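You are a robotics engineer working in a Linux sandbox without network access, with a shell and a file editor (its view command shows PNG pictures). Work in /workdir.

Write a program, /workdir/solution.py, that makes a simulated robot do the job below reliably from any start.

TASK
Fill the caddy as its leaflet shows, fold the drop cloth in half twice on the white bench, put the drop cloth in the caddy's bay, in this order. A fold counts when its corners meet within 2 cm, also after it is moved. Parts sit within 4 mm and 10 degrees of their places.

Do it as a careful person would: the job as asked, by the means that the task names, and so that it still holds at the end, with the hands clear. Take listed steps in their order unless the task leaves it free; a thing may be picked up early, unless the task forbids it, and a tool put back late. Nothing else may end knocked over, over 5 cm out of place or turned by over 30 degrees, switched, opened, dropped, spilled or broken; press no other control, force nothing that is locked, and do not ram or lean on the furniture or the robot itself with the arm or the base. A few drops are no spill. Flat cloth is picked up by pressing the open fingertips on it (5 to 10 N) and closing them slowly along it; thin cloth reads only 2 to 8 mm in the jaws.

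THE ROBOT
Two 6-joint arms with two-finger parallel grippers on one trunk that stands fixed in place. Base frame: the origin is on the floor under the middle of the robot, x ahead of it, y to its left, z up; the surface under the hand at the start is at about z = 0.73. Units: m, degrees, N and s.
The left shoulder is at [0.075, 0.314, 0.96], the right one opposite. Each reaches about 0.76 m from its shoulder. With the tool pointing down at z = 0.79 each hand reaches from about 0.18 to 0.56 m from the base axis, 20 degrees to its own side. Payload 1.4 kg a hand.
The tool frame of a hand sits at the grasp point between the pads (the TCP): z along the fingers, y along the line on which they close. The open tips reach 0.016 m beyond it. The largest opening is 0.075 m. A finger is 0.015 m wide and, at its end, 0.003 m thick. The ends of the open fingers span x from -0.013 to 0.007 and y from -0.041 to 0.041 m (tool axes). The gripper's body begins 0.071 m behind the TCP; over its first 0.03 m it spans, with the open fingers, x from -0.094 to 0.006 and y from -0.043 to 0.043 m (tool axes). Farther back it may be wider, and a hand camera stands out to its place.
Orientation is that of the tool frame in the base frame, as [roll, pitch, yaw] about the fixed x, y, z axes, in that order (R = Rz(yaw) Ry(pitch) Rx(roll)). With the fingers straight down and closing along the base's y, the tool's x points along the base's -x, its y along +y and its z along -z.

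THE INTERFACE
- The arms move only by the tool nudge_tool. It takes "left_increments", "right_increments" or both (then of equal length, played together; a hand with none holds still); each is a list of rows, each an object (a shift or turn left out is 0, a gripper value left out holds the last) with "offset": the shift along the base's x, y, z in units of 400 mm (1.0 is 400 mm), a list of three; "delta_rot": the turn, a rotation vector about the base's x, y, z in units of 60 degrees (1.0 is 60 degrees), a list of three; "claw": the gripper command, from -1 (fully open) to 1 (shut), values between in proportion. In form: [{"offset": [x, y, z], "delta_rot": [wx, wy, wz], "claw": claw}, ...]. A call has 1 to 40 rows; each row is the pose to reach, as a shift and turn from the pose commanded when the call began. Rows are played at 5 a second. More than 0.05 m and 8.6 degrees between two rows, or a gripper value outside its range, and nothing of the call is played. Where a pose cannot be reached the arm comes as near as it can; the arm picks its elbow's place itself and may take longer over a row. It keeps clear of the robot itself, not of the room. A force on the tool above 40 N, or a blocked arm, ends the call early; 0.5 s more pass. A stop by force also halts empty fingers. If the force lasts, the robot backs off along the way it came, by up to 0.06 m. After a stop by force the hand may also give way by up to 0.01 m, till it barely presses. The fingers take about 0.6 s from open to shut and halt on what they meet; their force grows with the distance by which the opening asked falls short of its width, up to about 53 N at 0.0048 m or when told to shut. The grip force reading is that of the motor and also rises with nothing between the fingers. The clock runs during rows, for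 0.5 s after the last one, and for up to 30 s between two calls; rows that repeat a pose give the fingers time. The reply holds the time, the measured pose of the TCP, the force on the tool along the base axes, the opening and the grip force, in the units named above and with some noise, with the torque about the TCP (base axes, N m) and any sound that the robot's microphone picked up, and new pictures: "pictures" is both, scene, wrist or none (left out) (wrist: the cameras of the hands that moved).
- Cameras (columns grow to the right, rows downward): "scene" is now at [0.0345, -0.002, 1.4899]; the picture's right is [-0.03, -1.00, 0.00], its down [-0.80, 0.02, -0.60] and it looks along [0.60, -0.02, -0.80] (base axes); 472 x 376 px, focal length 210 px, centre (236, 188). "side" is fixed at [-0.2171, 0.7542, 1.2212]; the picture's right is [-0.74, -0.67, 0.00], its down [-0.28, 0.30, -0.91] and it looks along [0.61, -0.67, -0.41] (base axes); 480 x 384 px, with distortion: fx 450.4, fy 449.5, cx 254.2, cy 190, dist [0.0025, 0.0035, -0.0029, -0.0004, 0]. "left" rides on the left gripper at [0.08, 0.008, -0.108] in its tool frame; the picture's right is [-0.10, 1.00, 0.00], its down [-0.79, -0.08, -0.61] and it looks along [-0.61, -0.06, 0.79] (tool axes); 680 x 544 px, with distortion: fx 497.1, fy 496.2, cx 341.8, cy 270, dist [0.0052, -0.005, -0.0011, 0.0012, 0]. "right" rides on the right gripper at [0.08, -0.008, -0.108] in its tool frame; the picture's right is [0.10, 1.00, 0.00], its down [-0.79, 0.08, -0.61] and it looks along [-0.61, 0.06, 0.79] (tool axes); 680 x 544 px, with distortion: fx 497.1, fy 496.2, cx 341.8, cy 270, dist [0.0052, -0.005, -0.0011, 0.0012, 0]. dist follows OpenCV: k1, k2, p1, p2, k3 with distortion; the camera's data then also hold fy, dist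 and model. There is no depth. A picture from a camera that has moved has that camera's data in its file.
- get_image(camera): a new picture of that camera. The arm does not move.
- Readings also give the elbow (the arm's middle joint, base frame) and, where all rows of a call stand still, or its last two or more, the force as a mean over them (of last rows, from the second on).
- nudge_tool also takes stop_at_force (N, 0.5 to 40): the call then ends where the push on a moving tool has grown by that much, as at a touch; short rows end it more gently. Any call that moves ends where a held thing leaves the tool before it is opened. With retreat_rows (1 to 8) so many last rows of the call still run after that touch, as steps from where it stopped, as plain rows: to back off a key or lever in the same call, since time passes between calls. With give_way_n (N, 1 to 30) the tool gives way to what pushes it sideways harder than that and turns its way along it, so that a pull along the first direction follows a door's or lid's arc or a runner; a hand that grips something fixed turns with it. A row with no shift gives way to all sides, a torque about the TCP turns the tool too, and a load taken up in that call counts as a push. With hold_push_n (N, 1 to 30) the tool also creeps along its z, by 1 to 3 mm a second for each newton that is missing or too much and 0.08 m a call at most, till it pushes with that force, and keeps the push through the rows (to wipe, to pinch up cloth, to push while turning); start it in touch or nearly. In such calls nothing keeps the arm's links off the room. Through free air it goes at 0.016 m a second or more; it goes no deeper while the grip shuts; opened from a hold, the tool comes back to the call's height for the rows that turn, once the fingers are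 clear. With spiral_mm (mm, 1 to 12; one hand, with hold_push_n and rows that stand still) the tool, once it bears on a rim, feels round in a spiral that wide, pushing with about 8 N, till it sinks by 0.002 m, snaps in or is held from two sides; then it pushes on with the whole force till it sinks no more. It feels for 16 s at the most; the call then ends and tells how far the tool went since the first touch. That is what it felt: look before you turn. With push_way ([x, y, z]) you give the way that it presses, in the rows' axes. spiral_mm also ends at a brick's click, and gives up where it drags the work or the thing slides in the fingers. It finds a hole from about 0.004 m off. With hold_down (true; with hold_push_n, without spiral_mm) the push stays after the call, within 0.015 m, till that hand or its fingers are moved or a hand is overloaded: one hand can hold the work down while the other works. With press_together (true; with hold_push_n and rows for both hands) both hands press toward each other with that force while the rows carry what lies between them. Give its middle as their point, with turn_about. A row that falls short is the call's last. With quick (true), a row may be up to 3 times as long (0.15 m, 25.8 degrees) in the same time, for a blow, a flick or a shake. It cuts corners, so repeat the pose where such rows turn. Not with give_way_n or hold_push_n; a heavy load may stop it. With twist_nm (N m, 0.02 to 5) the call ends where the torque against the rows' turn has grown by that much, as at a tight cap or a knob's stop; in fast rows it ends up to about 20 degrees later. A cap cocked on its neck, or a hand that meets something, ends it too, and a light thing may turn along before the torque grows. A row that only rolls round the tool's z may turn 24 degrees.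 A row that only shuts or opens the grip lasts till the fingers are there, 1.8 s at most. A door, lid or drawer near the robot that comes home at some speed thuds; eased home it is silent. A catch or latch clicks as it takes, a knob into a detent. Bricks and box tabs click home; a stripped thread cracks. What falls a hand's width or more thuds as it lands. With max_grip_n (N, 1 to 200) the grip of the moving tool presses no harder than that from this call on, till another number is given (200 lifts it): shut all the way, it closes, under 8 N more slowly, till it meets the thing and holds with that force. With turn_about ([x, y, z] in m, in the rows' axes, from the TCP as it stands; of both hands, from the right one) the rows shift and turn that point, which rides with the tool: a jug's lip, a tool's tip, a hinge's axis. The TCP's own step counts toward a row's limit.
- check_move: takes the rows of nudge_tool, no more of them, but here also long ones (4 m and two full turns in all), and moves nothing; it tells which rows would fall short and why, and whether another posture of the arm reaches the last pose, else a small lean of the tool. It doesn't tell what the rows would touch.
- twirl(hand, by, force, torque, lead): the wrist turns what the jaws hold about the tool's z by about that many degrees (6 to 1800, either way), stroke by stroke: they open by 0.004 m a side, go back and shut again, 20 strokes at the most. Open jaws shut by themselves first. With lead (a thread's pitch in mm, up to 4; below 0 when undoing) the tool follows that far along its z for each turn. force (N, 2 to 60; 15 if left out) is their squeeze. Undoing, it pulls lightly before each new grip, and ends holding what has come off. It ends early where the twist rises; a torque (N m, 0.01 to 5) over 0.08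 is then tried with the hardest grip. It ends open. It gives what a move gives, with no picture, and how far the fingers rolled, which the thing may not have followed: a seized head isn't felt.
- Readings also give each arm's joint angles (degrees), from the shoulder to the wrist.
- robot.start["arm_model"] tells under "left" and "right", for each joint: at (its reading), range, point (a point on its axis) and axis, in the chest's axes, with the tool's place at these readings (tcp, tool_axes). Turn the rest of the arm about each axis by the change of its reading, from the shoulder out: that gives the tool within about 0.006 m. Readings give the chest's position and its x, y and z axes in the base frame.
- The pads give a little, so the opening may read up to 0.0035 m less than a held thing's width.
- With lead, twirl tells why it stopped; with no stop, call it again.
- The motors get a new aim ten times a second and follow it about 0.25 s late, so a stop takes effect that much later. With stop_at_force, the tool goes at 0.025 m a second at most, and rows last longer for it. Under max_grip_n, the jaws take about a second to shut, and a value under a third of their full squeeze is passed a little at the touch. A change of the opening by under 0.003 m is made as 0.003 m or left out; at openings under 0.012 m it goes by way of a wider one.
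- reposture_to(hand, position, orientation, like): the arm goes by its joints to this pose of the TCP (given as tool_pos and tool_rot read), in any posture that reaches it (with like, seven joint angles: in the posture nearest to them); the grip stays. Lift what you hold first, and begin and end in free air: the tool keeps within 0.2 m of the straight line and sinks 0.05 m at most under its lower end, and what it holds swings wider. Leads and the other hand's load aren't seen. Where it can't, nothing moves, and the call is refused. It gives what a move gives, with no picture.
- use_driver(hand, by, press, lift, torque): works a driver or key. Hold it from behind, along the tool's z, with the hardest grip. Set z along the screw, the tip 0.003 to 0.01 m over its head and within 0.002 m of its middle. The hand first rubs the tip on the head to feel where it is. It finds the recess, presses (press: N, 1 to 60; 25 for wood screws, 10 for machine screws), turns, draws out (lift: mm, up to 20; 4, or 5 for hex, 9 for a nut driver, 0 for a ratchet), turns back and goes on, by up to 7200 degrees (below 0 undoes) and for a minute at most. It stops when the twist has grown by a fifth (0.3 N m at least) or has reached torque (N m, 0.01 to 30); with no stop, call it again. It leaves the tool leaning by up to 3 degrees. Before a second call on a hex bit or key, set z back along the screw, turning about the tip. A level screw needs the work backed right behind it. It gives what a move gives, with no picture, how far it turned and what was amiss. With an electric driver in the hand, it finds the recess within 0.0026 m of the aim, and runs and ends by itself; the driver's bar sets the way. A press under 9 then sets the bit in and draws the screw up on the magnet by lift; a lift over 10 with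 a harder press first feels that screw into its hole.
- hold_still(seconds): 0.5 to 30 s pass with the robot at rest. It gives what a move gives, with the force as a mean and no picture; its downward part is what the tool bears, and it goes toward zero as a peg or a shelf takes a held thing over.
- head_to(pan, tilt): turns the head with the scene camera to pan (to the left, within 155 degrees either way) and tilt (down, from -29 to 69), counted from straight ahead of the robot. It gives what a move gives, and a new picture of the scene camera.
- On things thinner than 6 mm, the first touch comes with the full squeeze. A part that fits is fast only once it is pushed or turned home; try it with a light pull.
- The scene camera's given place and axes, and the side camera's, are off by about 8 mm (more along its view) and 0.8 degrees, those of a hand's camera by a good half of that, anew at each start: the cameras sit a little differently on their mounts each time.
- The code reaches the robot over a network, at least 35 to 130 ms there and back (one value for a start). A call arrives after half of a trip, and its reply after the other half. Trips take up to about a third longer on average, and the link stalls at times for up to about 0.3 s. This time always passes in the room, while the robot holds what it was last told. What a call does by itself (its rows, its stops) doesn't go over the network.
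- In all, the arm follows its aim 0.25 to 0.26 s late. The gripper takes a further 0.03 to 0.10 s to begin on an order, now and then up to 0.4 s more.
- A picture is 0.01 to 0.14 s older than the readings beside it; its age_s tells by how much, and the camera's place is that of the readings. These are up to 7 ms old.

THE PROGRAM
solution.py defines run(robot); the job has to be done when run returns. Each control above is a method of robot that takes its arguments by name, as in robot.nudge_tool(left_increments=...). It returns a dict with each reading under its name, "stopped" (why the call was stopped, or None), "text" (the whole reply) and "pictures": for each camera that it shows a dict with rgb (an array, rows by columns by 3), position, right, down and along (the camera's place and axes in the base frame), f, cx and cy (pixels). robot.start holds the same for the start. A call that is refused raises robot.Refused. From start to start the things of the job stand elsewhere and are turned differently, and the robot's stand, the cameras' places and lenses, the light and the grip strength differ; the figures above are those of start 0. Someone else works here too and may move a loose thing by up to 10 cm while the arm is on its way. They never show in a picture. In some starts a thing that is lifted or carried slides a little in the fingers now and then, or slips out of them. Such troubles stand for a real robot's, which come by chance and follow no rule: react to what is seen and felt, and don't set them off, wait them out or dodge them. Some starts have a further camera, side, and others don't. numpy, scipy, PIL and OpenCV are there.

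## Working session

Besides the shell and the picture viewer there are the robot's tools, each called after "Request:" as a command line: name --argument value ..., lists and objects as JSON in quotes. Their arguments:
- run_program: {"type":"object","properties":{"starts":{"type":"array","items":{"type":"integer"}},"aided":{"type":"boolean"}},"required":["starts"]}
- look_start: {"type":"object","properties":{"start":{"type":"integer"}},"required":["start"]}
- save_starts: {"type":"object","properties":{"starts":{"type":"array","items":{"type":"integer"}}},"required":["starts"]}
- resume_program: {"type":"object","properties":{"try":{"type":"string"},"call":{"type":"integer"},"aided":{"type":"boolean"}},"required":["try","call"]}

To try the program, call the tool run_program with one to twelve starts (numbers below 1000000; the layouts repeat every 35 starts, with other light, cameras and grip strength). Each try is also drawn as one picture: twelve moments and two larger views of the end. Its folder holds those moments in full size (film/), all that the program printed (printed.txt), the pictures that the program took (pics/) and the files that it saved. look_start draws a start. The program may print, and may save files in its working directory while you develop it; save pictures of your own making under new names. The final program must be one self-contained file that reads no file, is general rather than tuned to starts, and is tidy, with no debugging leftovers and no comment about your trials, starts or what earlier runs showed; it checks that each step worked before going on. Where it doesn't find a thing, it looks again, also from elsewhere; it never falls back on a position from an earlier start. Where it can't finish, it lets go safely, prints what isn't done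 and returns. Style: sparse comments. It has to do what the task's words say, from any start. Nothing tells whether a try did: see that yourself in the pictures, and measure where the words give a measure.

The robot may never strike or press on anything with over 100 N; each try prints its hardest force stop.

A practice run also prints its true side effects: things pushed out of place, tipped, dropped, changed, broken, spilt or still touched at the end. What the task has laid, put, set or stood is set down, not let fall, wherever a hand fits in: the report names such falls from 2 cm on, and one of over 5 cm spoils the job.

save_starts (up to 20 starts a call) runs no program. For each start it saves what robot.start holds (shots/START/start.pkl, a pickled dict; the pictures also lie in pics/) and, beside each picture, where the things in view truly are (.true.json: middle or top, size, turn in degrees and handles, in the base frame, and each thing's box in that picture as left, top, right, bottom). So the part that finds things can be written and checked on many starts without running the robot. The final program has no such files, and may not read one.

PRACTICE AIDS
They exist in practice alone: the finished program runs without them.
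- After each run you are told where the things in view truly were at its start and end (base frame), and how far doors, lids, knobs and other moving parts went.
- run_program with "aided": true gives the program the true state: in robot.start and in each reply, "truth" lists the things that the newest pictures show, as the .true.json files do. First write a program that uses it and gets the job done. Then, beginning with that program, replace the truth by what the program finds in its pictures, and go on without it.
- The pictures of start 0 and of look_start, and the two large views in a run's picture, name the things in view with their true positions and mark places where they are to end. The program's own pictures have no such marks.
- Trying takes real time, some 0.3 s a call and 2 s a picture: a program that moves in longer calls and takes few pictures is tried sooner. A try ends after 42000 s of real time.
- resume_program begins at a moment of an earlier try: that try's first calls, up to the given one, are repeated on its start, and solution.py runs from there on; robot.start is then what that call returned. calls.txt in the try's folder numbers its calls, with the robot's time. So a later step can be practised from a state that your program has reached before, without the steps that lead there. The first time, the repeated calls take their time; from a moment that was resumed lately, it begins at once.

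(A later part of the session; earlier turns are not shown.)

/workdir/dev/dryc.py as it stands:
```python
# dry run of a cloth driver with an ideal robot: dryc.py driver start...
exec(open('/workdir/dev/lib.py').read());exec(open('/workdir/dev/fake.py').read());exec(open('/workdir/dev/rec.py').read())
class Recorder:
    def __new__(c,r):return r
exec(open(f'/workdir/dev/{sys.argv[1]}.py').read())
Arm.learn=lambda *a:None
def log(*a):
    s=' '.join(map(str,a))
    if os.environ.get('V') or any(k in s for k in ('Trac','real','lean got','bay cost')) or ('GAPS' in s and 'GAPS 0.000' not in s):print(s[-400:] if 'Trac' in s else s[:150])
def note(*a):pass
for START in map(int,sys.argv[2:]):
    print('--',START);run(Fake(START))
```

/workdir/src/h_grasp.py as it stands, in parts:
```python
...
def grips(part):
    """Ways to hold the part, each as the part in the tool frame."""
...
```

```bash
cd /workdir; cat dev/xb.py; cat src/p_cloth.py
```

```text
if 'Fake' not in globals(): Fake = int
def setup(robot):
    w = fresh_state(Worker, Recorder(robot)); oc = np.array(w.robot.truth['drop cloth']['own_corners'])
    true = Sheet([*oc.mean(0)[:2], bearing(oc[3] + oc[2] - oc[0] - oc[1])]); sh = Sheet(w.world.sheet.place)
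    w.mine = lambda p: sh.world(true.local(np.array(p)))
    for c in PAINTS:
        t = w.robot.truth.get(c + ' paint pot')
        if t and not isinstance(robot, Fake): w.world.parts[c] = Part(c, w.mine(t['centre']) - [0, 0, .022])
    return w
def show(w, tag, cams=('scene',)):
    c, top, op = corners_now(w, cams); log('   CLOTH', tag, w.robot.n, 't %.0f' % w.reply['time'], c.round(3).tolist(), top, op); return w.mine(c)
def plan(w, tips, wishes, *a, **k):
    t = time.time(); poses, lack = fit_attitudes(w.world, tips, wishes, *a, **k)
    dev = lambda R, wish: (lambda d: '%d/%d' % (np.degrees(wrap(d[0])), np.degrees(norm(d[1:]))))(attitude_of(R) - wish)
    log('   GAPS %.3f' % lack, ' | '.join(' '.join(dev(R[i], wishes[arm][i]) for i in ((-1,) if len(R) < 10 else (3, 6, 9, -1))) for arm, (p, R) in poses.items()))
    if lack > .012: raise Trouble('lack')
    return poses
class Nip:
    def __init__(s, a, point, heading, opening, lean, inward=None, tilt=0):
        radial = bearing(point - a.base); s.a, s.point, s.opening, s.slide, s.roll = a, point, opening, np.zeros(3), 0
        s.heading = radial + wrap(heading - radial); s.wish = attitude(s.heading, radians(lean))
        if inward is not None:
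            t = radians(tilt); s.slide = opening / 2 * (inward * (2 - cos(t)) - UP * sin(t)); s.roll = np.sign(inward @ level(heading + pi / 2)) * sin(t); s.wish[1:] += t * inward[:2]
def pinch(w, nips, force=6, rows=6, least=0):
    arms = [n.a for n in nips]
    poses = plan(w, {n.a: n.point - np.outer([1, 0], n.slide) for n in nips}, {n.a: [n.wish] * 2 for n in nips}, [3, .5, .5], .04, {n.a: n.roll for n in nips})
    for n in nips: n.pose = tip_pose(n.point - n.slide, attitude_of(poses[n.a][1][1]))
    at = lambda dz, out=0: {n.a: n.a.raised(n.pose[0] + out * n.a.side * NORTH, n.pose[1], n.pose[0][2] + dz) for n in nips}
    if max(norm(a.pose()[0] - p) for a, (p, R) in at(0).items()) > .07: w.travel(at(.05, .03 * (len(nips) - 1)), openings={n.a: n.opening for n in nips})
    w.reach(at(.015), tries=1, openings={n.a: n.opening for n in nips}); w.reach(at(.006), .0015, speed=.25, pictures='wrist'); note(w, 'over', *arms)
    log('   goal', [n.pose[0] for n in nips], [round(n.opening, 4) for n in nips])
    q0 = {a: a.aim - a.q for a in arms}
    w.move({a: a.line([(p - .004 * UP, R)]) for a, (p, R) in at(0).items()}, .15, free=False); note(w, 'touched', *arms)
    for attempt in range(3):
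        goal = {a: push_aim(a, -force * UP) for a in arms}; left = {n.a: min(1, n.a.width / n.opening) for n in nips}
        w.send({a: list(np.linspace(a.aim, goal[a], 4)[1:]) for a in arms}, {a: min(a.width, n.opening) for a, n in zip(arms, nips)}); note(w, 'pressed', *arms)
        dq = {n.a: n.a.joints(n.a.pose()[0] + n.slide * left[n.a], n.a.pose()[1]) - n.a.q for n in nips}; k = max(2, round(rows * max(left.values()))); t = np.arange(1, k + 1) / k
        ok = w.send({a: list(goal[a] + np.outer(t, dq[a])) for a in arms}, {n.a: n.opening * left[n.a] * (1 - t) for n in nips}); note(w, 'closed', *arms)
        if ok: break
    if arms[-1].width < least:
        show(w, 'thin', (arms[-1].name,)); w.send({a: [a.aim] * rows for a in arms}, {n.a: n.opening * np.arange(1, rows + 1) / rows for n in nips}); w.send({a: list(np.linspace(a.aim, a.q + a.lag[:, 0], 3)) for a in arms})
        w.move({a: a.line([at(.02)[a]]) for a in arms}, .4, pictures='wrist'); show(w, 'undone'); return False
    if ok: w.send({a: list(np.linspace(a.aim, a.q + a.lag[:, 0], 3)) for a in arms}, pictures='wrist')
    note(w, 'eased', *arms); return True
def tip_now(a): p, R = a.pose(); return p + R @ [.001, 0, .0145]
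def drape(w, arms, hang, goal, way, spin, back=20, stretch=0, floor=BENCH, high=0, lead=.05, drag=.015, vary=False, keep=()):
    tips = np.array([tip_now(a) for a in arms]); mid = tips.mean(0); offs = (tips - mid) * [1, 1, 0]; offs += unit(offs) * stretch / 2
    begin = goal - way * (hang + drag + .5 * lead); top = max(floor + hang + .024, high); bent = at_height(begin + way * lead, floor + hang - .018); end = at_height(goal, floor + .009)
    keys = [(at_height(mid, z), 0) for z in (mid[2], BENCH + .25 * hang, BENCH + .65 * hang, BENCH + hang + .024)]
    keys += [(at_height(mid + t * (begin - mid), top), t) for t in (.33, .66, 1)] + [(at_height(begin, floor + hang + .012), 1)]
    keys += [(bent + t * (end - bent), 1) for t in (0, .25, .5, .75, 1)]
    way_of = {a: np.array([c + about(UP, spin * t) @ off for c, t in keys]) for a, off in zip(arms, offs)}; wishes = {}
    for a in arms:
        now = attitude_of(a.pose()[1]); now[0] = bearing(tip_now(a) - a.base) + wrap(now[0] - bearing(tip_now(a) - a.base))
        wishes[a] = np.array([[now[0] + spin * t, *((about(UP, spin * t) @ [*now[1:], 0])[:2] - radians(back) * way[:2] * np.clip((k - 8) / 4, 0, 1))] for k, (c, t) in enumerate(keys)])
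    weights = np.full((len(keys), 3), .4); weights[:, 0] = .8; weights[0] = 10; weights[6:9] = 1.2, .8, .8
    poses = plan(w, way_of, wishes, weights, 0.); first = 1
    for last, speed in ((4, .5), (7, .5), (9, .25), (13, .4)):
        if last == 7 and vary:
            for more in (.008, -.008, 0):
                w.move({a: a.line([(p[3] + more / 2 * unit(off), R[3])]) for (a, (p, R)), off in zip(poses.items(), offs)}, .3); note(w, 'arc 5', *arms); show(w, 'arc', ('side',))
        w.move({a: a.line(list(zip(p[first:last], R[first:last]))) for a, (p, R) in poses.items()}, speed, rest=2 * (last == 7), pictures='both' if last != 9 else 'scene'); note(w, 'arc %d' % last, *arms); first = last
        show(w, 'arc', ('side',) if last != 13 else ('scene',))
        if last == 4 and min(a.width for a in arms) < .0007: raise Trouble('lost')
    arms = [a for a in arms if a not in keep]; w.grip({a: .024 for a in arms}, 2)
    out = {a: (a.pose()[0] - .025 * a.pose()[1][:, 2] + .012 * way, a.pose()[1]) for a in arms}
    w.move({a: a.line([a.raised(*pose, pose[0][2] + dz) for dz in (.001, .05)]) for a, pose in out.items()}, .4, pictures='wrist')
def room(w):
    b = w.world.board.world([[x, y, 0] for x in (-.075, .075) for y in (-.145, .145)]); c = w.world.caddy.world([[x, y, 0] for x in (-.105, .105) for y in (-.188, .188)])
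    return c[:, 1].max(), b[:, 1].min()
THETA = float(os.environ.get('THETA', 52)); CX = float(os.environ.get('CX', .405))
def fold1(w, size, drag):
    sh = w.world.sheet; hx, hy = Sheet.HALF; ex, ey = sh.frame[1].T[:2]; w.park(*w.arms); low, high = room(w)
    C = np.array([max(CX, sh.place[0] - .075), np.clip(0, low + .18, high - .18), BENCH]); m = w.mirror = -1 if C[1] > 0 else 1; way = level(m * radians(THETA)); spin = m * radians(THETA) - sh.place[2]
    pinch(w, [Nip(a, sh.world([0, a.side * (hy - .016), .001]), bearing(-a.side * ey), size, 15) for a in w.arms]); show(w, 'pinched')
    drape(w, w.arms, hx - .014, C + way * .085, way, spin, 35, lead=.04, drag=drag)
    c = show(w, 'FOLD1', ('side', 'scene')); log('   FOLD1 errors', size, [np.round([(p - q) @ way, (p - q) @ np.cross(UP, way), p[2] - q[2]], 3) for p, q in ((c[0], c[3]), (c[1], c[2]))], 'centre off', ((c.mean(0) + .1 * way - C) @ np.c_[way, np.cross(UP, way)]).round(3))
    if isinstance(w.robot, Fake): c = np.array([C - .1 * way + s * hy * np.cross(UP, way) for s in (1, -1, -1, 1)]) + .003 * UP
    if max(norm(c[0] - c[3]), norm(c[1] - c[2])) > .045: raise Trouble('fold 1 too bad')
    return c
def rel(c, way): return ((c - c.mean(0)) @ np.c_[way, np.cross(UP, way), UP] * 1000).round().astype(int).tolist()
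def spread(c): return round(1000 * max(norm(p - q) for p in c for q in c))
def say(w, tag, way, cams=('side',)):
    c = show(w, tag, cams if 'side' in w.robot.start['pictures'] else ('scene',)); log('   >>', tag, spread(c), str(rel(c, way)).replace(' ', ''), 'z %d' % (1000 * (c[:, 2].min() - BENCH))); return c
def heading_now(a): now = attitude_of(a.pose()[1]); radial = bearing(tip_now(a) - a.base); now[0] = radial + wrap(now[0] - radial); return now
def follow(w, a, tips, wishes, stages, firm=()):
    tips = np.array([tip_now(a)] + tips); wishes = np.array([heading_now(a)] + wishes); weights = np.full((len(tips), 3), .5); weights[:, 0] = 1; weights[0] = 10
    for k in firm: weights[k] = 2, 1, 1
    p, R = plan(w, {a: tips}, {a: wishes}, weights, 0.)[a]; first = 1
    for last, speed, tag in stages:
        w.move({a: a.line(list(zip(p[first:last + 1], R[first:last + 1])))}, speed, rest=3 * (tag == 'hang'), pictures='wrist' if tag in ('hang', 'laid') else 'none'); first = last + 1; note(w, tag, a); yield tag


# ------------------------------------------------------------------- cloth

def attitude(heading, lean, towards=None):
    """A hand's heading, and the level vector by which its fingers lean."""
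    return np.r_[heading, lean * level(heading if towards is None else towards)[:2]]


def attitude_of(R):
    lean = np.arccos(-R[2, 2]) * unit(R[:2, 2])
    return np.r_[bearing(-turn([-lean[1], lean[0], 0]) @ R[:, 0]), lean]


def tip_pose(tips, attitudes):
    """Tool poses whose fingertips rest on these points."""
    heading, x, y = np.moveaxis(attitudes, -1, 0)
    R = turn(np.stack([y, -x, 0 * x], -1)) @ hand_frame(heading, 0)
    return tips - R @ [0.001, 0, 0.0145] + UP * 0.0055 * np.abs(R[..., 2, :1]), R


def fit_attitudes(world, tips, wishes, weights, width, rolls=None):
    """Hand attitudes along the ways of the fingertips, as near to the wishes as reach and room allow.

    With rolls, the closing lines keep these slopes. Gives the poses and the worst shortfall in metres.
    """
    arms, wish = list(tips), np.array(list(wishes.values()))
    spheres = hand_spheres(width)
    spheres = spheres[spheres[:, 2] < -0.01]

    def shortfalls(attitudes):
        poses = {arm: tip_pose(tips[arm], a) for arm, a in zip(arms, attitudes)}
        postures = {arm: arm.joints(*pose) for arm, pose in poses.items()}
        lacks = [0.025 - arms_gap(postures, width)] if len(arms) > 1 else []
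        for arm, (p, R) in poses.items():
            lacks += [*(0.1 * (0.16 - margins(postures[arm]))).T, 0.016 - trunk_clearance(arm, spheres, p, R),
                      0.018 - world.clearance(spheres, p, R)]
        return np.maximum(lacks, 0), poses

    def residuals(x):
        attitudes = wish + (x - 10).reshape(wish.shape)
        lacks, poses = shortfalls(attitudes)
        slopes = [30 * (poses[arm][1][:, 2, 1] - roll) for arm, roll in (rolls or {}).items()]
        bends = 2 * np.diff(attitudes - wish, axis=1, prepend=(attitudes - wish)[:, :1])
        return np.vstack([150 * lacks, *slopes, *((attitudes - wish) * weights).mT, *bends.mT]).T.ravel()

    x = np.full(wish.size, 10.0)
    count = wish.shape[1]
    near = np.eye(count) + np.eye(count, k=-1)
    pattern = np.tile(np.kron(near, np.ones((len(residuals(x)) // count, 3))), len(arms))
    x = least_squares(residuals, x, jac_sparsity=pattern, bounds=(8.9, 11.1), diff_step=1e-3, max_nfev=40, ftol=1e-3).x
    lacks, poses = shortfalls(wish + (x - 10).reshape(wish.shape))
    return poses, lacks.max()
```

```bash
cd /workdir; cat dev/x13.py; cat dev/rec.py; cat mk.sh; cat dev/dc.sh
```

```text
exec(open('/workdir/dev/xb.py').read())
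TH1, TH2 = (radians(float(os.environ.get(k, v))) for k, v in (('TH1', 30), ('TH2', 60))); CX = float(os.environ.get('CX', .43)); W = .294
ints = lambda a: str((1000 * np.asarray(a)).round().astype(int).tolist()).replace(' ', '')
def first(w):
    sh = w.world.sheet; hx, hy = Sheet.HALF; ex, ey = sh.frame[1].T[:2]; w.park(*w.arms); low, high = room(w)
    C = np.array([max(CX, sh.place[0] - .06), np.clip(-.02, low + .17, high - .17), BENCH]); n = level(TH1); e = np.cross(n, UP)
    pinch(w, [Nip(a, sh.world([0, a.side * (hy - .016), .001]), bearing(-a.side * ey), .042, 15) for a in w.arms])
    drape(w, w.arms, hx - .014, C + n * .085, n, TH1 - sh.place[2], 30, lead=.04, drag=.03, keep=(w.left,))
    c = show(w, 'FOLD1', ('side',)); log('   >> FOLD1', ints([(c[0] - c[3]) @ np.c_[e, n], (c[1] - c[2]) @ np.c_[e, n]]), 'K1 from left tip', ints((c[[0, 3]] - tip_now(w.left)) @ np.c_[e, n]))
    if isinstance(w.robot, Fake): c = np.array([C - .095 * n + s * hy * e for s in (-1, 1, 1, -1)])
    return c, e, n
def hem(w, a, c, e, n, bite, inset, h, force, squeeze=200, holder=None):
    K = at_height(c.mean(0), BENCH); K = K + e * ((c - K) @ e).min(); opening = bite + .008; start = K - .008 * e + inset * n; share = .5
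    radial = bearing(K - a.base); mid = start + opening / 2 * e; tips = {a: np.array([mid + .02 * UP, mid])}; wishes = {a: [attitude(radial + wrap(bearing(n) - radial), radians(8))] * 2}
    if holder: tips[holder] = np.array([tip_now(holder)] * 2); wishes[holder] = [heading_now(holder)] * 2
    poses = plan(w, tips, wishes, [1.5, .5, .5], opening, {a: 0}); base = attitude_of(poses[a][1][1]); y = poses[a][1][1][:, 1]; d = unit(y * [1, 1, 0] * np.sign(y @ e)); start = mid - opening / 2 * d
    def at(width, dz=0):
        t = np.arcsin(h / max(width, .02)); outer = start + share * (opening - width) * d
        return tip_pose(outer + width / 2 * (d * cos(t) + UP * sin(t)) + (dz + .0027 * sin(t)) * UP, base + np.r_[0, t * d[:2]])
    if holder: w.move({holder: holder.line([(poses[holder][0][1], poses[holder][1][1])])}, .5)
    if norm(a.pose()[0] - at(opening, .03)[0]) > .08: w.move({a: w.route(a, at(opening, .04))}, openings={a: opening})
    w.reach({a: at(opening, .018)}, tries=1, openings={a: opening}); w.reach({a: at(opening, .008)}, .0012, speed=.25, tries=2, pictures='wrist'); note(w, 'over', a)
    w.move({a: a.line([at(opening, -.004)])}, .15, free=False); goal = push_aim(a, -force * UP); w.send({a: list(np.linspace(a.aim, goal, 3)[1:])}, max_grip_n=squeeze); note(w, 'pressed', a)
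    goal = push_aim(a, -force * UP + 2.5 * share * d); widths = np.linspace(opening, 0, 8)[1:]; dq = np.array([a.joints(*at(x)) for x in widths]) - a.joints(*at(opening))
    turning = (np.arange(6) > 2) & (np.abs(dq[-1]) > .03); goal = np.where(turning, a.q + a.lag[:, 0] + a.lag[:, 1] * np.sign(dq[-1]) + (goal - a.q - a.lag[:, 0]) / 2, goal)
    w.send({a: list(goal + dq)}, {a: widths}, pictures='wrist'); note(w, 'closing', a)
    w.send({a: list(np.linspace(a.aim, a.q + a.lag[:, 0], 3))}, {a: 0}); note(w, 'eased', a)
    c = show(w, 'hem', ('side',)); log('   >> hem', (bite, inset, h, force), 'w', a.width, ints((c - tip_now(a)) @ np.c_[e, n, UP]))
def let_go(w, a, e, mode, wide=.045):
    p, R = a.pose(); out = R[:, 1] * np.sign(-R[:, 1] @ e); p = p + out * (wide - a.width) / 2
    w.send({a: a.lead(np.linspace(a.q, a.joints(p, R), 4)[1:])}, {a: np.linspace(a.width, wide, 4)[1:]}, pictures='wrist')
    way = [(p - .045 * R[:, 2], R)] if mode == 'back' else [(p - .04 * e + .003 * UP, R), (p - .04 * e + .04 * UP, R)]
    w.move({a: a.line(way)}, .3, pictures='wrist')
def second(w, c, e, n, bite, lean, height, mode, over):
    a, b = w.right, w.left; inset = .015; hem(w, a, c[[0, 3]], e, n, bite, inset, .003, 7, holder=b)
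    low, high = room(w); n2 = level(TH2); e2 = np.cross(n2, UP); spin = TH2 - TH1
    K = np.array([max(.305, w.world.sheet.place[0] - .19), 0, BENCH]); K[1] = np.clip(-.06, low + .03 - .147 * e2[1], high - .03 - .2 * n2[1])
    tips = {h: tip_now(h) for h in (a, b)}; span = (tips[b] - tips[a]) @ n; hang = {a: W - bite, b: W - .022}; ways, wishes = {}, {}
    for h, s in ((a, 0), (b, 1)):
        L = hang[h]; at = lambda x, z: K + x * e2 + (inset + s * span) * n2 + z * UP; rest = L - W / 2 - over; end = W - L + .006
        top = at(-.015, L + .03); mid = (tips[a] + tips[b]) / 2; off = (tips[h] - mid) @ n * n; goal = K - .015 * e2 + (inset + span / 2) * n2
        keys = [tips[h]] + [at_height(mid + t * (goal - mid) + about(UP, spin * t) @ (off + (1 - t) * (tips[h] - mid) @ e * e), BENCH + f * (L + .03)) + k * e for t, f, k in ((.1, .2, .02), (.35, .55, .04), (.7, .85, .02))] + [top, at(-.015, L + .01)]
        keys += [at(.065, L - .03), at(.11, L - .09), at(W / 2 + over + .015, rest + .006)]
        z = height if h is a else .012; R = W / 2 + over + .015 - end
        keys += [at(end + R * (1 - t), z + (rest + .006 - z) * (1 - t ** 1.5)) for t in (.25, .5, .75, 1)]
        now = heading_now(h); ways[h] = np.array(keys); base = np.r_[(about(UP, spin) @ (.25 * n * (1 if h is a else -1)))[:2]]
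        wishes[h] = np.array([np.r_[now[0] + spin * t, (1 - t) * now[1:] + t * base - u * radians(lean if h is a else 15) * e2[:2]] for t, u in zip((0, .1, .35, .7, 1, 1, 1, 1, 1, 1, 1, 1, 1), (0,) * 9 + (.2, .5, .8, 1))])
    weights = np.full((13, 3), .4); weights[:, 0] = .8; weights[0] = 10; weights[-1] = 2, 1, 1; poses = plan(w, ways, wishes, weights, 0.); start = 1; shift = 0
    for last, speed in ((5, .5), (9, .35), (11, .35), (13, .3)):
        w.move({h: h.line([(p[i] + shift * (1, .7)[i == 11], R[i]) for i in range(start, last)]) for h, (p, R) in poses.items()}, speed, rest=2 * (last == 5), pictures='both'); note(w, 'S %d' % last); start = last
        c = show(w, 'S', ('side',)); log('   >> S', last, ints((c - K) @ np.c_[e2, n2, UP]), 'w', a.width, b.width)
        if last == 11 and not isinstance(w.robot, Fake): shift = np.clip((c[1] + c[2]) / 2 - K, -.04, .04) * [1, 1, 0]
    w.grip({b: .024}, 2); p, R = b.pose(); w.move({b: b.line([(p - .02 * R[:, 2] + .01 * n2, R), b.raised(p + .02 * n2, R, p[2] + .07)])}, .4)
    let_go(w, a, e2, mode); c = say(w, f'FOLD2 {(bite, lean, height, mode, over)}', e2); w.park(b)
    if isinstance(w.robot, Fake): c = np.array([K] * 4)
    return c, e2, n2
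def trial(w, a, c, e, n, bite, lean, height, mode):
    hem(w, a, c, e, n, bite, .015, .0045, 8); here, now = tip_now(a), heading_now(a); flat = np.r_[now[0], now[1:] - (now[1:] @ e[:2]) * e[:2]]; end = at_height(here + (bite / 2 - .004) * e, BENCH + height)
    tips = [here + .05 * UP + .03 * e + .015 * n, here + .1 * UP + .07 * e + .05 * n, end + .03 * UP + .025 * e + .02 * n, end]
    for tag in follow(w, a, tips, [flat, flat] + [flat - t * np.r_[0, radians(lean) * e[:2]] for t in (.6, 1)], ((2, .5, 'up'), (4, .35, 'laid')), firm=(4,)):
        if tag == 'up': say(w, f'up w {a.width}', e)
    got = -np.degrees(heading_now(a)[1:] @ e[:2]); let_go(w, a, e, mode); c2 = say(w, f'REL {(bite, lean, height, mode)} got {got:.0f}', e); d = c2 - c
    log('   >> change', ints((d - d.mean(0)) @ np.c_[e, n]), 'mean', ints(d.mean(0) @ np.c_[e, n]))
    return c if isinstance(w.robot, Fake) else c2
def carry(w, a, c, e, n, bite, lean, height, mode):
    hem(w, a, c, e, n, bite, .015, .0045, 8); inset = .015
    cad = w.world.caddy; bay = cad.world([0, .055, Caddy.FLOOR]); long = cad.frame[1][:, 1]; arm_e, arm_n = .147 - bite, .199 - inset; hang = np.hypot(arm_e, arm_n); options = []
    off = lambda p: bearing(p - a.base); far = lambda p: norm((p - a.base)[:2])
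    for k in (1, -1):
        n2 = k * long; e2 = np.cross(n2, UP); u = unit(arm_e * e2 + arm_n * n2); end = bay - (.0735 - bite - .008) * e2 - (.0995 - inset) * n2; begin = end + (hang - .03) * u
        h1 = off(end) + wrap(bearing(n2) - off(end)); options.append((max(abs(h1 - off(end)), abs(h1 - off(begin)), .9) + 8 * max(0, far(end) - .53) + 8 * max(0, far(begin) - .52), e2, u, end, begin, h1))
    cost, e2, u, end, begin, h1 = min(options, key=lambda o: o[0]); log('   >> bay cost %.2f' % cost)
    begin = begin - max(0, far(begin) - .58) * level(off(begin))
    here, now = tip_now(a), heading_now(a); top = BENCH + hang + .07; over = here + .05 * (e + 2 * n) / 2.2; z0 = bay[2] + hang
    tips = [at_height(here + t * (over - here), here[2] + t * (top - here[2])) for t in (.33, .66, 1)] + [at_height(over + t * (begin - over), top + .02) for t in (.33, .66, 1)] + [at_height(begin, z0 - .005)]
    tips += [at_height(begin + t * (end - begin), z0 - .005 + f * (height - hang + .005)) for t, f in ((.2, .15), (.5, .45), (.8, .78), (1, 1))]
    wishes = [np.r_[now[0], t * now[1:]] for t in (.66, .33, 0)] + [np.r_[now[0] + t * (h1 - now[0]), 0, 0] for t in (.33, .66, 1, 1)] + [np.r_[h1, -t * radians(lean) * e2[:2]] for t in (0, .3, .7, 1)]
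    for tag in follow(w, a, tips, wishes, ((3, .5, 'hang'), (7, .5, 'over'), (11, .35, 'laid'))): say(w, tag, e2)
    got = -np.degrees(heading_now(a)[1:] @ e2[:2]); let_go(w, a, e2, 'back', .036); c = say(w, f'BAY {(bite, lean, height)} got {got:.0f}', e2); log('   >> in bay', ints(cad.local(c) - [0, .055, 0]))
    w.travel({a: w.viewpoint(a, bay, .36, 0, 0, lowest=.88)}, pictures='wrist')
T = [(.042, 0, .012, 'back'), (.042, 25, .022, 'back'), (.042, 45, .012, 'back'), (.042, 25, .034, 'back'), (.034, 25, .022, 'back'), (.042, 45, .014, 'out'), (.054, 45, .012, 'back'), (.042, 45, .028, 'back')]
PLANS = {1: (1, .012, (2, 3, 4, 0), 1), 2: (2, .012, (1, 7, 5, 6), 2), 3: (3, .02, (4, 2, 1, 5), 7), 5: (4, .012, (7, 1, 6, 3), 3), 7: (5, .005, (3, 4, 2, 7), 1),
         8: (7, .02, (5, 3, 1, 0), 2), 12: (1, .005, (2, 7, 4, 6), 3), 13: (2, .02, (4, 5, 3, 1), 7), 15: (3, .012, (7, 2, 0, 4), 1), 16: (7, .012, (1, 6, 3, 2), 4)}
def run(robot):
    w = setup(robot); t0 = time.time(); w.robot.head_to(pan=0, tilt=60); f, over, tries, last = PLANS.get(START, PLANS[1]); a = w.right
    for name in Caddy.HOLES: w.world.parts['seat', name] = w.world.seat(name)
    try:
        c, e, n = second(w, *first(w), *T[f], over)
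        for k in tries[:1 if isinstance(w.robot, Fake) else 4]:
            if spread(c) > 60: raise Trouble('too bad')
            c = trial(w, a, c, e, n, *T[k])
        if spread(c) < 60: carry(w, a, c, e, n, *T[last])
    except Exception: log(traceback.format_exc()); print('ERR')
    finally: log('real %.0f sim %.0f' % (time.time() - t0, w.reply['time']))


# ---- development harness (not part of the final program)
import os, pickle, time, traceback
np.set_printoptions(precision=4, suppress=True, linewidth=170)
START = int(os.getcwd().split('start')[-1]) if 'start' in os.getcwd() else -1
_LOG = None; LIMIT = 1e9
def log(*a):
    global _LOG
    if _LOG is None: _LOG = open('log.txt', 'w') if START >= 0 else __import__('sys').stdout
    print(*a, file=_LOG, flush=True)
class Recorder:
    def __init__(s, robot):
        s._r = robot; s.start = robot.start; s.Refused = robot.Refused; s.n = 0
        s.f = open('calls.pkl', 'wb'); s._dump('start', {}, robot.start); s.truth = {}; s._truth(robot.start)
    def _truth(s, r):
        t = r.get('truth') or []
        if isinstance(t, dict): t = t.get('things', [])
        if t: s.fresh = t
        for x in t: s.truth[x['name']] = x
    def _dump(s, name, k, r):
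        r = dict(r)
        if r.get('pictures'): r['pictures'] = {c: {**p, 'rgb': cv2.imencode('.png', np.asarray(p['rgb']), [cv2.IMWRITE_PNG_COMPRESSION, 1])[1]} for c, p in r['pictures'].items()}
        pickle.dump((name, k, r), s.f); s.f.flush()
    def __getattr__(s, name):
        def call(**k):
            r = getattr(s._r, name)(**k); s.n += 1; s._dump(name, k, r); s._truth(r)
            if r.get('time', 0) > LIMIT: raise TimeoutError
            return r
        return call
def state_of(w):
    return dict(arms=[{k: v for k, v in a.__dict__.items()} for a in w.arms], marks=[m.place for m in (w.world.caddy, w.world.board, w.world.sheet)],
                parts={k: (p.foot, p.axis) for k, p in w.world.parts.items()}, done=w.world.done)
def dump_state(w, name='state'):
    pickle.dump(state_of(w), open(f'{name}.pkl', 'wb')); log('state', name, 'after call', w.robot.n)
def load_state(cls, robot, path):
    d = pickle.load(open(path, 'rb')); w = cls.__new__(cls); w.robot = robot; w.reply = robot.start; w.sightings = []
    w.left, w.right = w.arms = Arm.__new__(Arm), Arm.__new__(Arm)
    for a, s in zip(w.arms, d['arms']): a.__dict__.update({'tilt': np.array([-.002 * s['side'], .015, 0]), 'attempt': None, 'failures': [], 'shyness': 0, **s})
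    w.world = World(*(k(p) for k, p in zip((Caddy, Board, Sheet), d['marks'])), w.arms)
    w.world.parts = {k: Part(k, *v) for k, v in d['parts'].items()}; w.world.done = d['done']
    return w
def corners_now(w, cams=('scene', 'side')):
    for c in cams:
        try: w.robot.get_image(camera=c)
        except Exception: pass
    t = w.robot.truth.get('drop cloth', {}); return np.array(t.get('own_corners', np.zeros((4, 3)))), t.get('top_z'), t.get('lies_open')
def note(w, tag, *arms):
    for a in arms or w.arms:
        p, R = a.pose(); log(w.robot.n, tag, a.name, 'p', p, 'pitch %.1f' % np.degrees(np.arccos(-R[2, 2])), 'F', a.force, 'w %.4f g %.1f' % (a.width, w.reply[a.name + '_grip_force']), 'stop', w.reply['stopped'])
STIFF = np.array([80, 80, 80, 10, 10, 10.])
def push_aim(a, F):
    p, R, o, ax = forward(a.base, a.q + a.offsets); tau = np.cross(ax, p + R[:, 2] * .014 - o) @ F
    return a.q + a.lag[:, 0] + tau / STIFF + a.lag[:, 1] * np.clip(tau / STIFF / a.lag[:, 1], -1, 1)
def fresh_state(cls, robot):
    w = load_state(cls, robot, f'/workdir/states/s{START}.pkl')
    for a in w.arms:
        a.read(robot.start); a.forget_aim(); a.opening = OPEN; a.lag[:, 1] = radians([0.25, 1.1, 0.8, 0.6, 0.7, 0.7])
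    if type(robot).__name__ == 'Fake': robot.arms = {a.name: a for a in w.arms}
    return w
#!/bin/bash
# mk.sh driver : src + dev harness + experiment driver -> solution.py
cat /workdir/src/*.py /workdir/dev/rec.py /workdir/dev/$1.py > /workdir/solution.py && python -m py_compile /workdir/solution.py
#!/bin/bash
# dc.sh driver : dry run of a cloth driver on ten starts
cd /workdir; export OMP_NUM_THREADS=1
timeout 550 python dev/dryc.py $1 ${A:-1 2 3 5 6} > /tmp/a.txt 2>&1 & timeout 550 python dev/dryc.py $1 ${B:-7 9 12 13 16} > /tmp/b.txt 2>&1; wait
cat /tmp/a.txt /tmp/b.txt | sed 's/K moved.*//' | grep -v "GAPS 0.00[0-3]" | grep -v '^ *File\|^ *[~^]\|^Trace\|^$' | grep -v '>> \(hem\|S \|up\|change\|REL\|hang\|over\|laid\|in bay\|FOLD\|BAY\)' | tr -s ' ' | tr '\n' ';' | sed 's/--/\n--/g; s/>> lean got//g'
```

```bash
cd /workdir
for s in $(ls -d runs/019_start*); do echo "== $s"; grep -E ">>" $s/log.txt | cut -c1-150; done | head -120
```

```text
== runs/019_start1
   >> C up [[-1,14],[1,12],[0,10],[-1,13]]
   >> widths 0.0029 0.0035 (0, 0.06, 0.018, 8) [[-33,-3],[35,-7],[21,-3],[-22,0]]
   >> two L45 d25 hang 28 [[10,5,7],[-7,6,13],[-5,-5,-7],[3,-5,-11]] z 13
   >> two L45 d25 touch 41 [[24,7,-1],[0,6,1],[-14,-7,1],[-11,-5,-1]] z 1
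   >> two L45 d25 laid 29 [[14,6,-3],[5,4,2],[-11,-6,2],[-8,-5,-3]] z 1
   >> lean got [44, 45] K moved 32 len 123
   >> two L85 d25 hang 26 [[9,5,8],[-5,5,13],[-5,-7,-9],[0,-3,-11]] z 27
   >> two L85 d25 touch 41 [[29,5,-1],[-12,4,1],[-9,-5,0],[-7,-3,-1]] z 1
   >> two L85 d25 laid 37 [[21,7,-2],[4,4,2],[-13,-7,1],[-11,-5,-2]] z 1
   >> lean got [58, 71] K moved 32 len 110
   >> two L58 d25 hang 24 [[6,5,6],[-5,5,12],[-3,-8,-8],[2,-3,-10]] z 17
   >> two L58 d25 touch 39 [[24,7,-1],[-5,5,1],[-11,-8,1],[-8,-3,-1]] z 1
   >> two L58 d25 laid 34 [[17,8,-2],[6,4,3],[-13,-8,1],[-11,-4,-2]] z 1
   >> lean got [56, 53] K moved 26 len 133
   >> FREE 34 [[17,8,-2],[6,5,3],[-13,-8,1],[-11,-4,-2]] z 1
   >> fromB L45 d25 hang 39 [[-14,-12,18],[8,5,1],[1,6,-13],[4,1,-5]] z 135
   >> fromB L45 d25 touch 38 [[-1,-9,21],[4,7,-1],[0,5,-14],[-2,-3,-5]] z 29
   >> fromB L45 d25 laid 74 [[11,-36,0],[6,39,0],[1,12,0],[-19,-15,0]] z 1
   >> lean got [49] K moved 148 len 90
   >> FREE 75 [[9,-36,0],[8,39,0],[1,12,0],[-18,-15,0]] z 1
== runs/019_start12
   >> C up [[-5,26],[2,13],[0,10],[-3,22]]
   >> widths 0.0032 0.004 (0.03, 0.072, 0.018, 8) [[-52,0],[44,-3],[28,-2],[-49,0]]
   >> two L45 d25 hang 33 [[15,1,-2],[-12,4,17],[-5,-1,-5],[2,-4,-9]] z 33
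   >> two L45 d25 touch 32 [[17,2,-2],[9,6,3],[-13,-1,0],[-14,-7,-2]] z 1
   >> two L45 d25 laid 28 [[8,3,-3],[14,4,2],[-9,-3,2],[-12,-5,-2]] z 1
   >> lean got [45, 45] K moved 36 len 120
   >> two L85 d25 hang 34 [[11,-2,-2],[-8,7,20],[-8,-3,-6],[4,-2,-10]] z 33
   >> two L85 d25 touch 38 [[22,3,-3],[5,5,8],[-13,-4,-2],[-14,-4,-3]] z 1
   >> two L85 d25 laid 33 [[17,4,-2],[12,5,3],[-13,-4,1],[-15,-5,-2]] z 1
   >> lean got [65, 67] K moved 38 len 106
   >> two L58 d25 hang 34 [[13,-1,-3],[-9,6,20],[-7,-5,-7],[2,0,-11]] z 40
   >> two L58 d25 touch 30 [[16,1,-2],[9,5,5],[-13,-4,1],[-13,-3,-2]] z 1
   >> two L58 d25 laid 30 [[8,2,-3],[15,6,3],[-11,-4,2],[-13,-4,-2]] z 1
   >> lean got [57, 57] K moved 36 len 119
   >> FREE 29 [[8,2,-3],[14,6,3],[-10,-4,2],[-12,-4,-2]] z 1
== runs/019_start13
   >> widths 0.003 0.0043 (None, 0.064, 0.022, 10) [[-32,-8],[39,-11],[24,-7],[-31,-9]]
   >> two L85 d25 hang 38 [[-22,-4,4],[14,0,4],[13,2,-6],[-5,2,0]] z 36
   >> two L85 d25 touch 27 [[-9,-4,1],[18,-1,0],[-3,2,0],[-7,2,0]] z 1
   >> two L85 d25 laid 22 [[-5,-2,4],[16,-2,-2],[-5,2,-2],[-6,2,-1]] z 1
   >> lean got [67, 60] K moved 49 len 91
   >> two L58 d25 hang 44 [[-29,-4,5],[14,-6,8],[13,-2,-9],[3,12,-2]] z 41
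   >> two L58 d25 touch 63 [[-22,-3,1],[41,-3,0],[1,-1,0],[-19,7,0]] z 1
   >> two L58 d25 laid 26 [[-6,-3,3],[19,0,-2],[-6,0,-2],[-6,2,0]] z 1
   >> lean got [57, 56] K moved 49 len 107
   >> FREE 25 [[-6,-3,3],[18,0,-2],[-6,0,-2],[-7,2,0]] z 1
== runs/019_start15
   >> C up [[-3,28],[5,32],[5,30],[-5,25]]
   >> widths 0.0027 0.008 (0.08, 0.045, 0.018, 5) [[-26,19],[19,30],[18,26],[-22,20]]
   >> two L45 d25 hang 38 [[1,21,4],[4,-2,10],[-4,-6,-6],[-1,-14,-10]] z 22
   >> two L45 d25 touch 42 [[20,17,-2],[2,-1,4],[-12,-5,1],[-11,-12,-2]] z 1
   >> two L45 d25 laid 37 [[16,15,-2],[5,2,4],[-10,-4,2],[-10,-12,-2]] z 1
   >> lean got [46, 44] K moved 26 len 133
   >> two L58 d25 hang 39 [[-1,21,4],[2,2,12],[-4,-7,-7],[4,-15,-9]] z 29
   >> two L58 d25 touch 40 [[18,18,-1],[5,1,1],[-14,-7,2],[-10,-12,-1]] z 1
   >> two L58 d25 laid 41 [[16,18,-2],[6,2,4],[-12,-8,2],[-10,-13,-2]] z 1
   >> lean got [58, 56] K moved 28 len 132
   >> FREE 41 [[16,18,-2],[6,2,4],[-12,-8,2],[-10,-13,-2]] z 1
   >> fromB L45 d25 hang 52 [[23,-21,19],[-10,14,1],[-5,7,-10],[-7,1,-9]] z 118
   >> fromB L45 d25 touch 61 [[18,-30,22],[-9,20,-1],[-4,8,-11],[-4,2,-10]] z 16
   >> fromB L45 d25 laid 72 [[25,-41,-7],[-7,23,4],[-5,23,1],[-13,-4,4]] z 1
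   >> lean got [46] K moved 123 len 117
   >> FREE 73 [[25,-42,-7],[-7,23,3],[-5,23,0],[-13,-5,4]] z 1
== runs/019_start16
   >> C up [[-2,13],[1,13],[0,13],[0,11]]
   >> widths 0.005 0.009 (0.03, 0.056, 0.025, 8) [[-25,0],[26,2],[20,3],[-18,1]]
   >> two L85 d25 hang 146 [[-11,50,8],[-27,52,23],[-29,-49,-15],[67,-53,-16]] z 1
   >> two L85 d25 touch 144 [[-9,48,-1],[-32,51,4],[-29,-49,-1],[69,-50,-1]] z 1
   >> two L85 d25 laid 123 [[1,46,0],[-1,57,2],[-49,-57,0],[48,-46,0]] z 1
   >> lean got [62, 69] K moved 56 len 95
   >> two L45 d25 hang 153 [[-2,63,16],[-40,58,29],[-20,-77,-22],[62,-43,-23]] z 1
   >> two L45 d25 touch 131 [[-3,55,-2],[-36,53,8],[-24,-75,-3],[62,-33,-3]] z 1
   >> two L45 d25 laid 143 [[3,52,-1],[-6,58,3],[-36,-81,-1],[39,-29,-1]] z 1
   >> lean got [46, 43] K moved 53 len 110
   >> two L58 d25 hang 162 [[9,65,13],[-21,62,28],[-38,-87,-20],[50,-40,-22]] z 1
   >> two L58 d25 touch 159 [[19,61,2],[-13,57,5],[-48,-83,-3],[43,-35,-3]] z 1
   >> two L58 d25 laid 153 [[21,55,-2],[13,57,2],[-59,-76,2],[26,-35,-1]] z 1
   >> lean got [57, 54] K moved 35 len 127
   >> FREE 153 [[21,54,-2],[12,58,2],[-59,-77,2],[26,-36,-1]] z 1
   >> scoop 154 [[21,54,-2],[12,58,2],[-59,-77,2],[26,-36,-1]] z 1
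   >> scoop 157 [[21,56,-1],[12,59,3],[-60,-78,1],[26,-36,-1]] z 1
   >> regrip (2, 50, 0.03, 0.03, 0) w 0.0034 155 [[22,55,-2],[12,59,2],[-60,-77,1],[26,-36,-2]] z 1
   >> mid L58 d25 hang 56 [[16,8,5],[-9,30,9],[-17,-16,-6],[10,-21,-6]] z 1
   >> mid L58 d25 touch 76 [[31,18,9],[10,39,-3],[-30,-23,-2],[-11,-34,-4]] z 3
   >> mid L58 d25 laid 82 [[34,8,5],[11,42,-2],[-28,-16,-2],[-18,-34,-2]] z 2
   >> lean got [59] K moved 6 len 147
   >> FREE 82 [[33,8,5],[11,42,-3],[-27,-16,-1],[-18,-34,-2]] z 1
== runs/019_start2
   >> C up [[-3,22],[2,22],[1,21],[-3,20]]
   >> widths 0.0025 0.0042 (0.05, 0.06, 0.018, 8) [[-30,4],[33,5],[30,3],[-29,3]]
   >> two L85 d25 hang 24 [[9,2,1],[-7,2,10],[-6,-7,-12],[3,2,0]] z 27
   >> two L85 d25 touch 33 [[13,4,-1],[1,3,4],[-17,-8,-1],[2,0,-1]] z 1
   >> two L85 d25 laid 28 [[10,3,-1],[4,4,3],[-15,-6,1],[1,-1,-1]] z 1
   >> lean got [65, 66] K moved 39 len 109
   >> two L58 d25 hang 22 [[7,2,1],[-5,3,10],[-4,-7,-10],[1,1,-1]] z 22
   >> two L58 d25 touch 27 [[11,3,-1],[3,3,2],[-14,-7,1],[-1,0,-1]] z 1
   >> two L58 d25 laid 26 [[9,4,-3],[4,3,2],[-13,-7,2],[0,0,-2]] z 1
   >> lean got [58, 55] K moved 32 len 128
   >> FREE 26 [[9,5,-3],[4,3,2],[-13,-8,2],[-1,0,-2]] z 1
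   >> scoop 26 [[10,4,-3],[4,3,2],[-13,-7,2],[0,0,-2]] z 1
   >> scoop 26 [[9,4,-3],[4,2,2],[-13,-7,2],[-1,0,-2]] z 1
   >> regrip (2, 58, 0.03, 0.035, 0) w 0.0034 25 [[9,4,-3],[5,3,2],[-13,-7,3],[-1,0,-2]] z 1
   >> mid L58 d25 hang 25 [[14,-6,2],[-5,6,6],[-9,2,-4],[0,-2,-3]] z 8
   >> mid L58 d25 touch 28 [[14,-10,-2],[-4,6,3],[-9,4,0],[-1,-1,-2]] z 1
   >> mid L58 d25 laid 28 [[18,-6,0],[-8,6,0],[-10,1,0],[0,-2,0]] z 1
   >> lean got [57] K moved 48 len 110
   >> FREE 28 [[18,-5,0],[-8,5,0],[-10,1,0],[0,-2,0]] z 1
   >> regrip (1, 0.03) w 0.0031 28 [[18,-5,0],[-8,6,0],[-10,2,1],[0,-2,0]] z 1
   >> mid L10 d25 hang 39 [[24,1,0],[-5,3,0],[-15,-3,0],[-3,-1,0]] z 1
   >> mid L10 d25 touch 41 [[25,-1,0],[-6,4,0],[-16,-3,0],[-4,0,0]] z 1
   >> mid L10 d25 laid 48 [[22,-22,0],[-14,10,0],[-13,9,0],[4,4,0]] z 1
   >> lean got [12] K moved 22 len 134
   >> FREE 47 [[21,-23,0],[-13,10,0],[-12,9,0],[5,4,0]] z 1
== runs/019_start3
   >> widths 0.0031 0.0081 (None, 0.056, 0.018, 10) [[-20,0],[27,-4],[20,-2],[-20,-2]]
   >> two L45 d25 hang 111 [[-9,31,5],[-28,45,31],[16,-36,-15],[21,-41,-19]] z 1
   >> two L45 d25 touch 98 [[2,29,0],[-36,42,-1],[15,-33,3],[19,-38,0]] z 1
   >> two L45 d25 laid 76 [[22,27,-1],[-17,39,0],[-4,-30,3],[-1,-35,0]] z 1
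```

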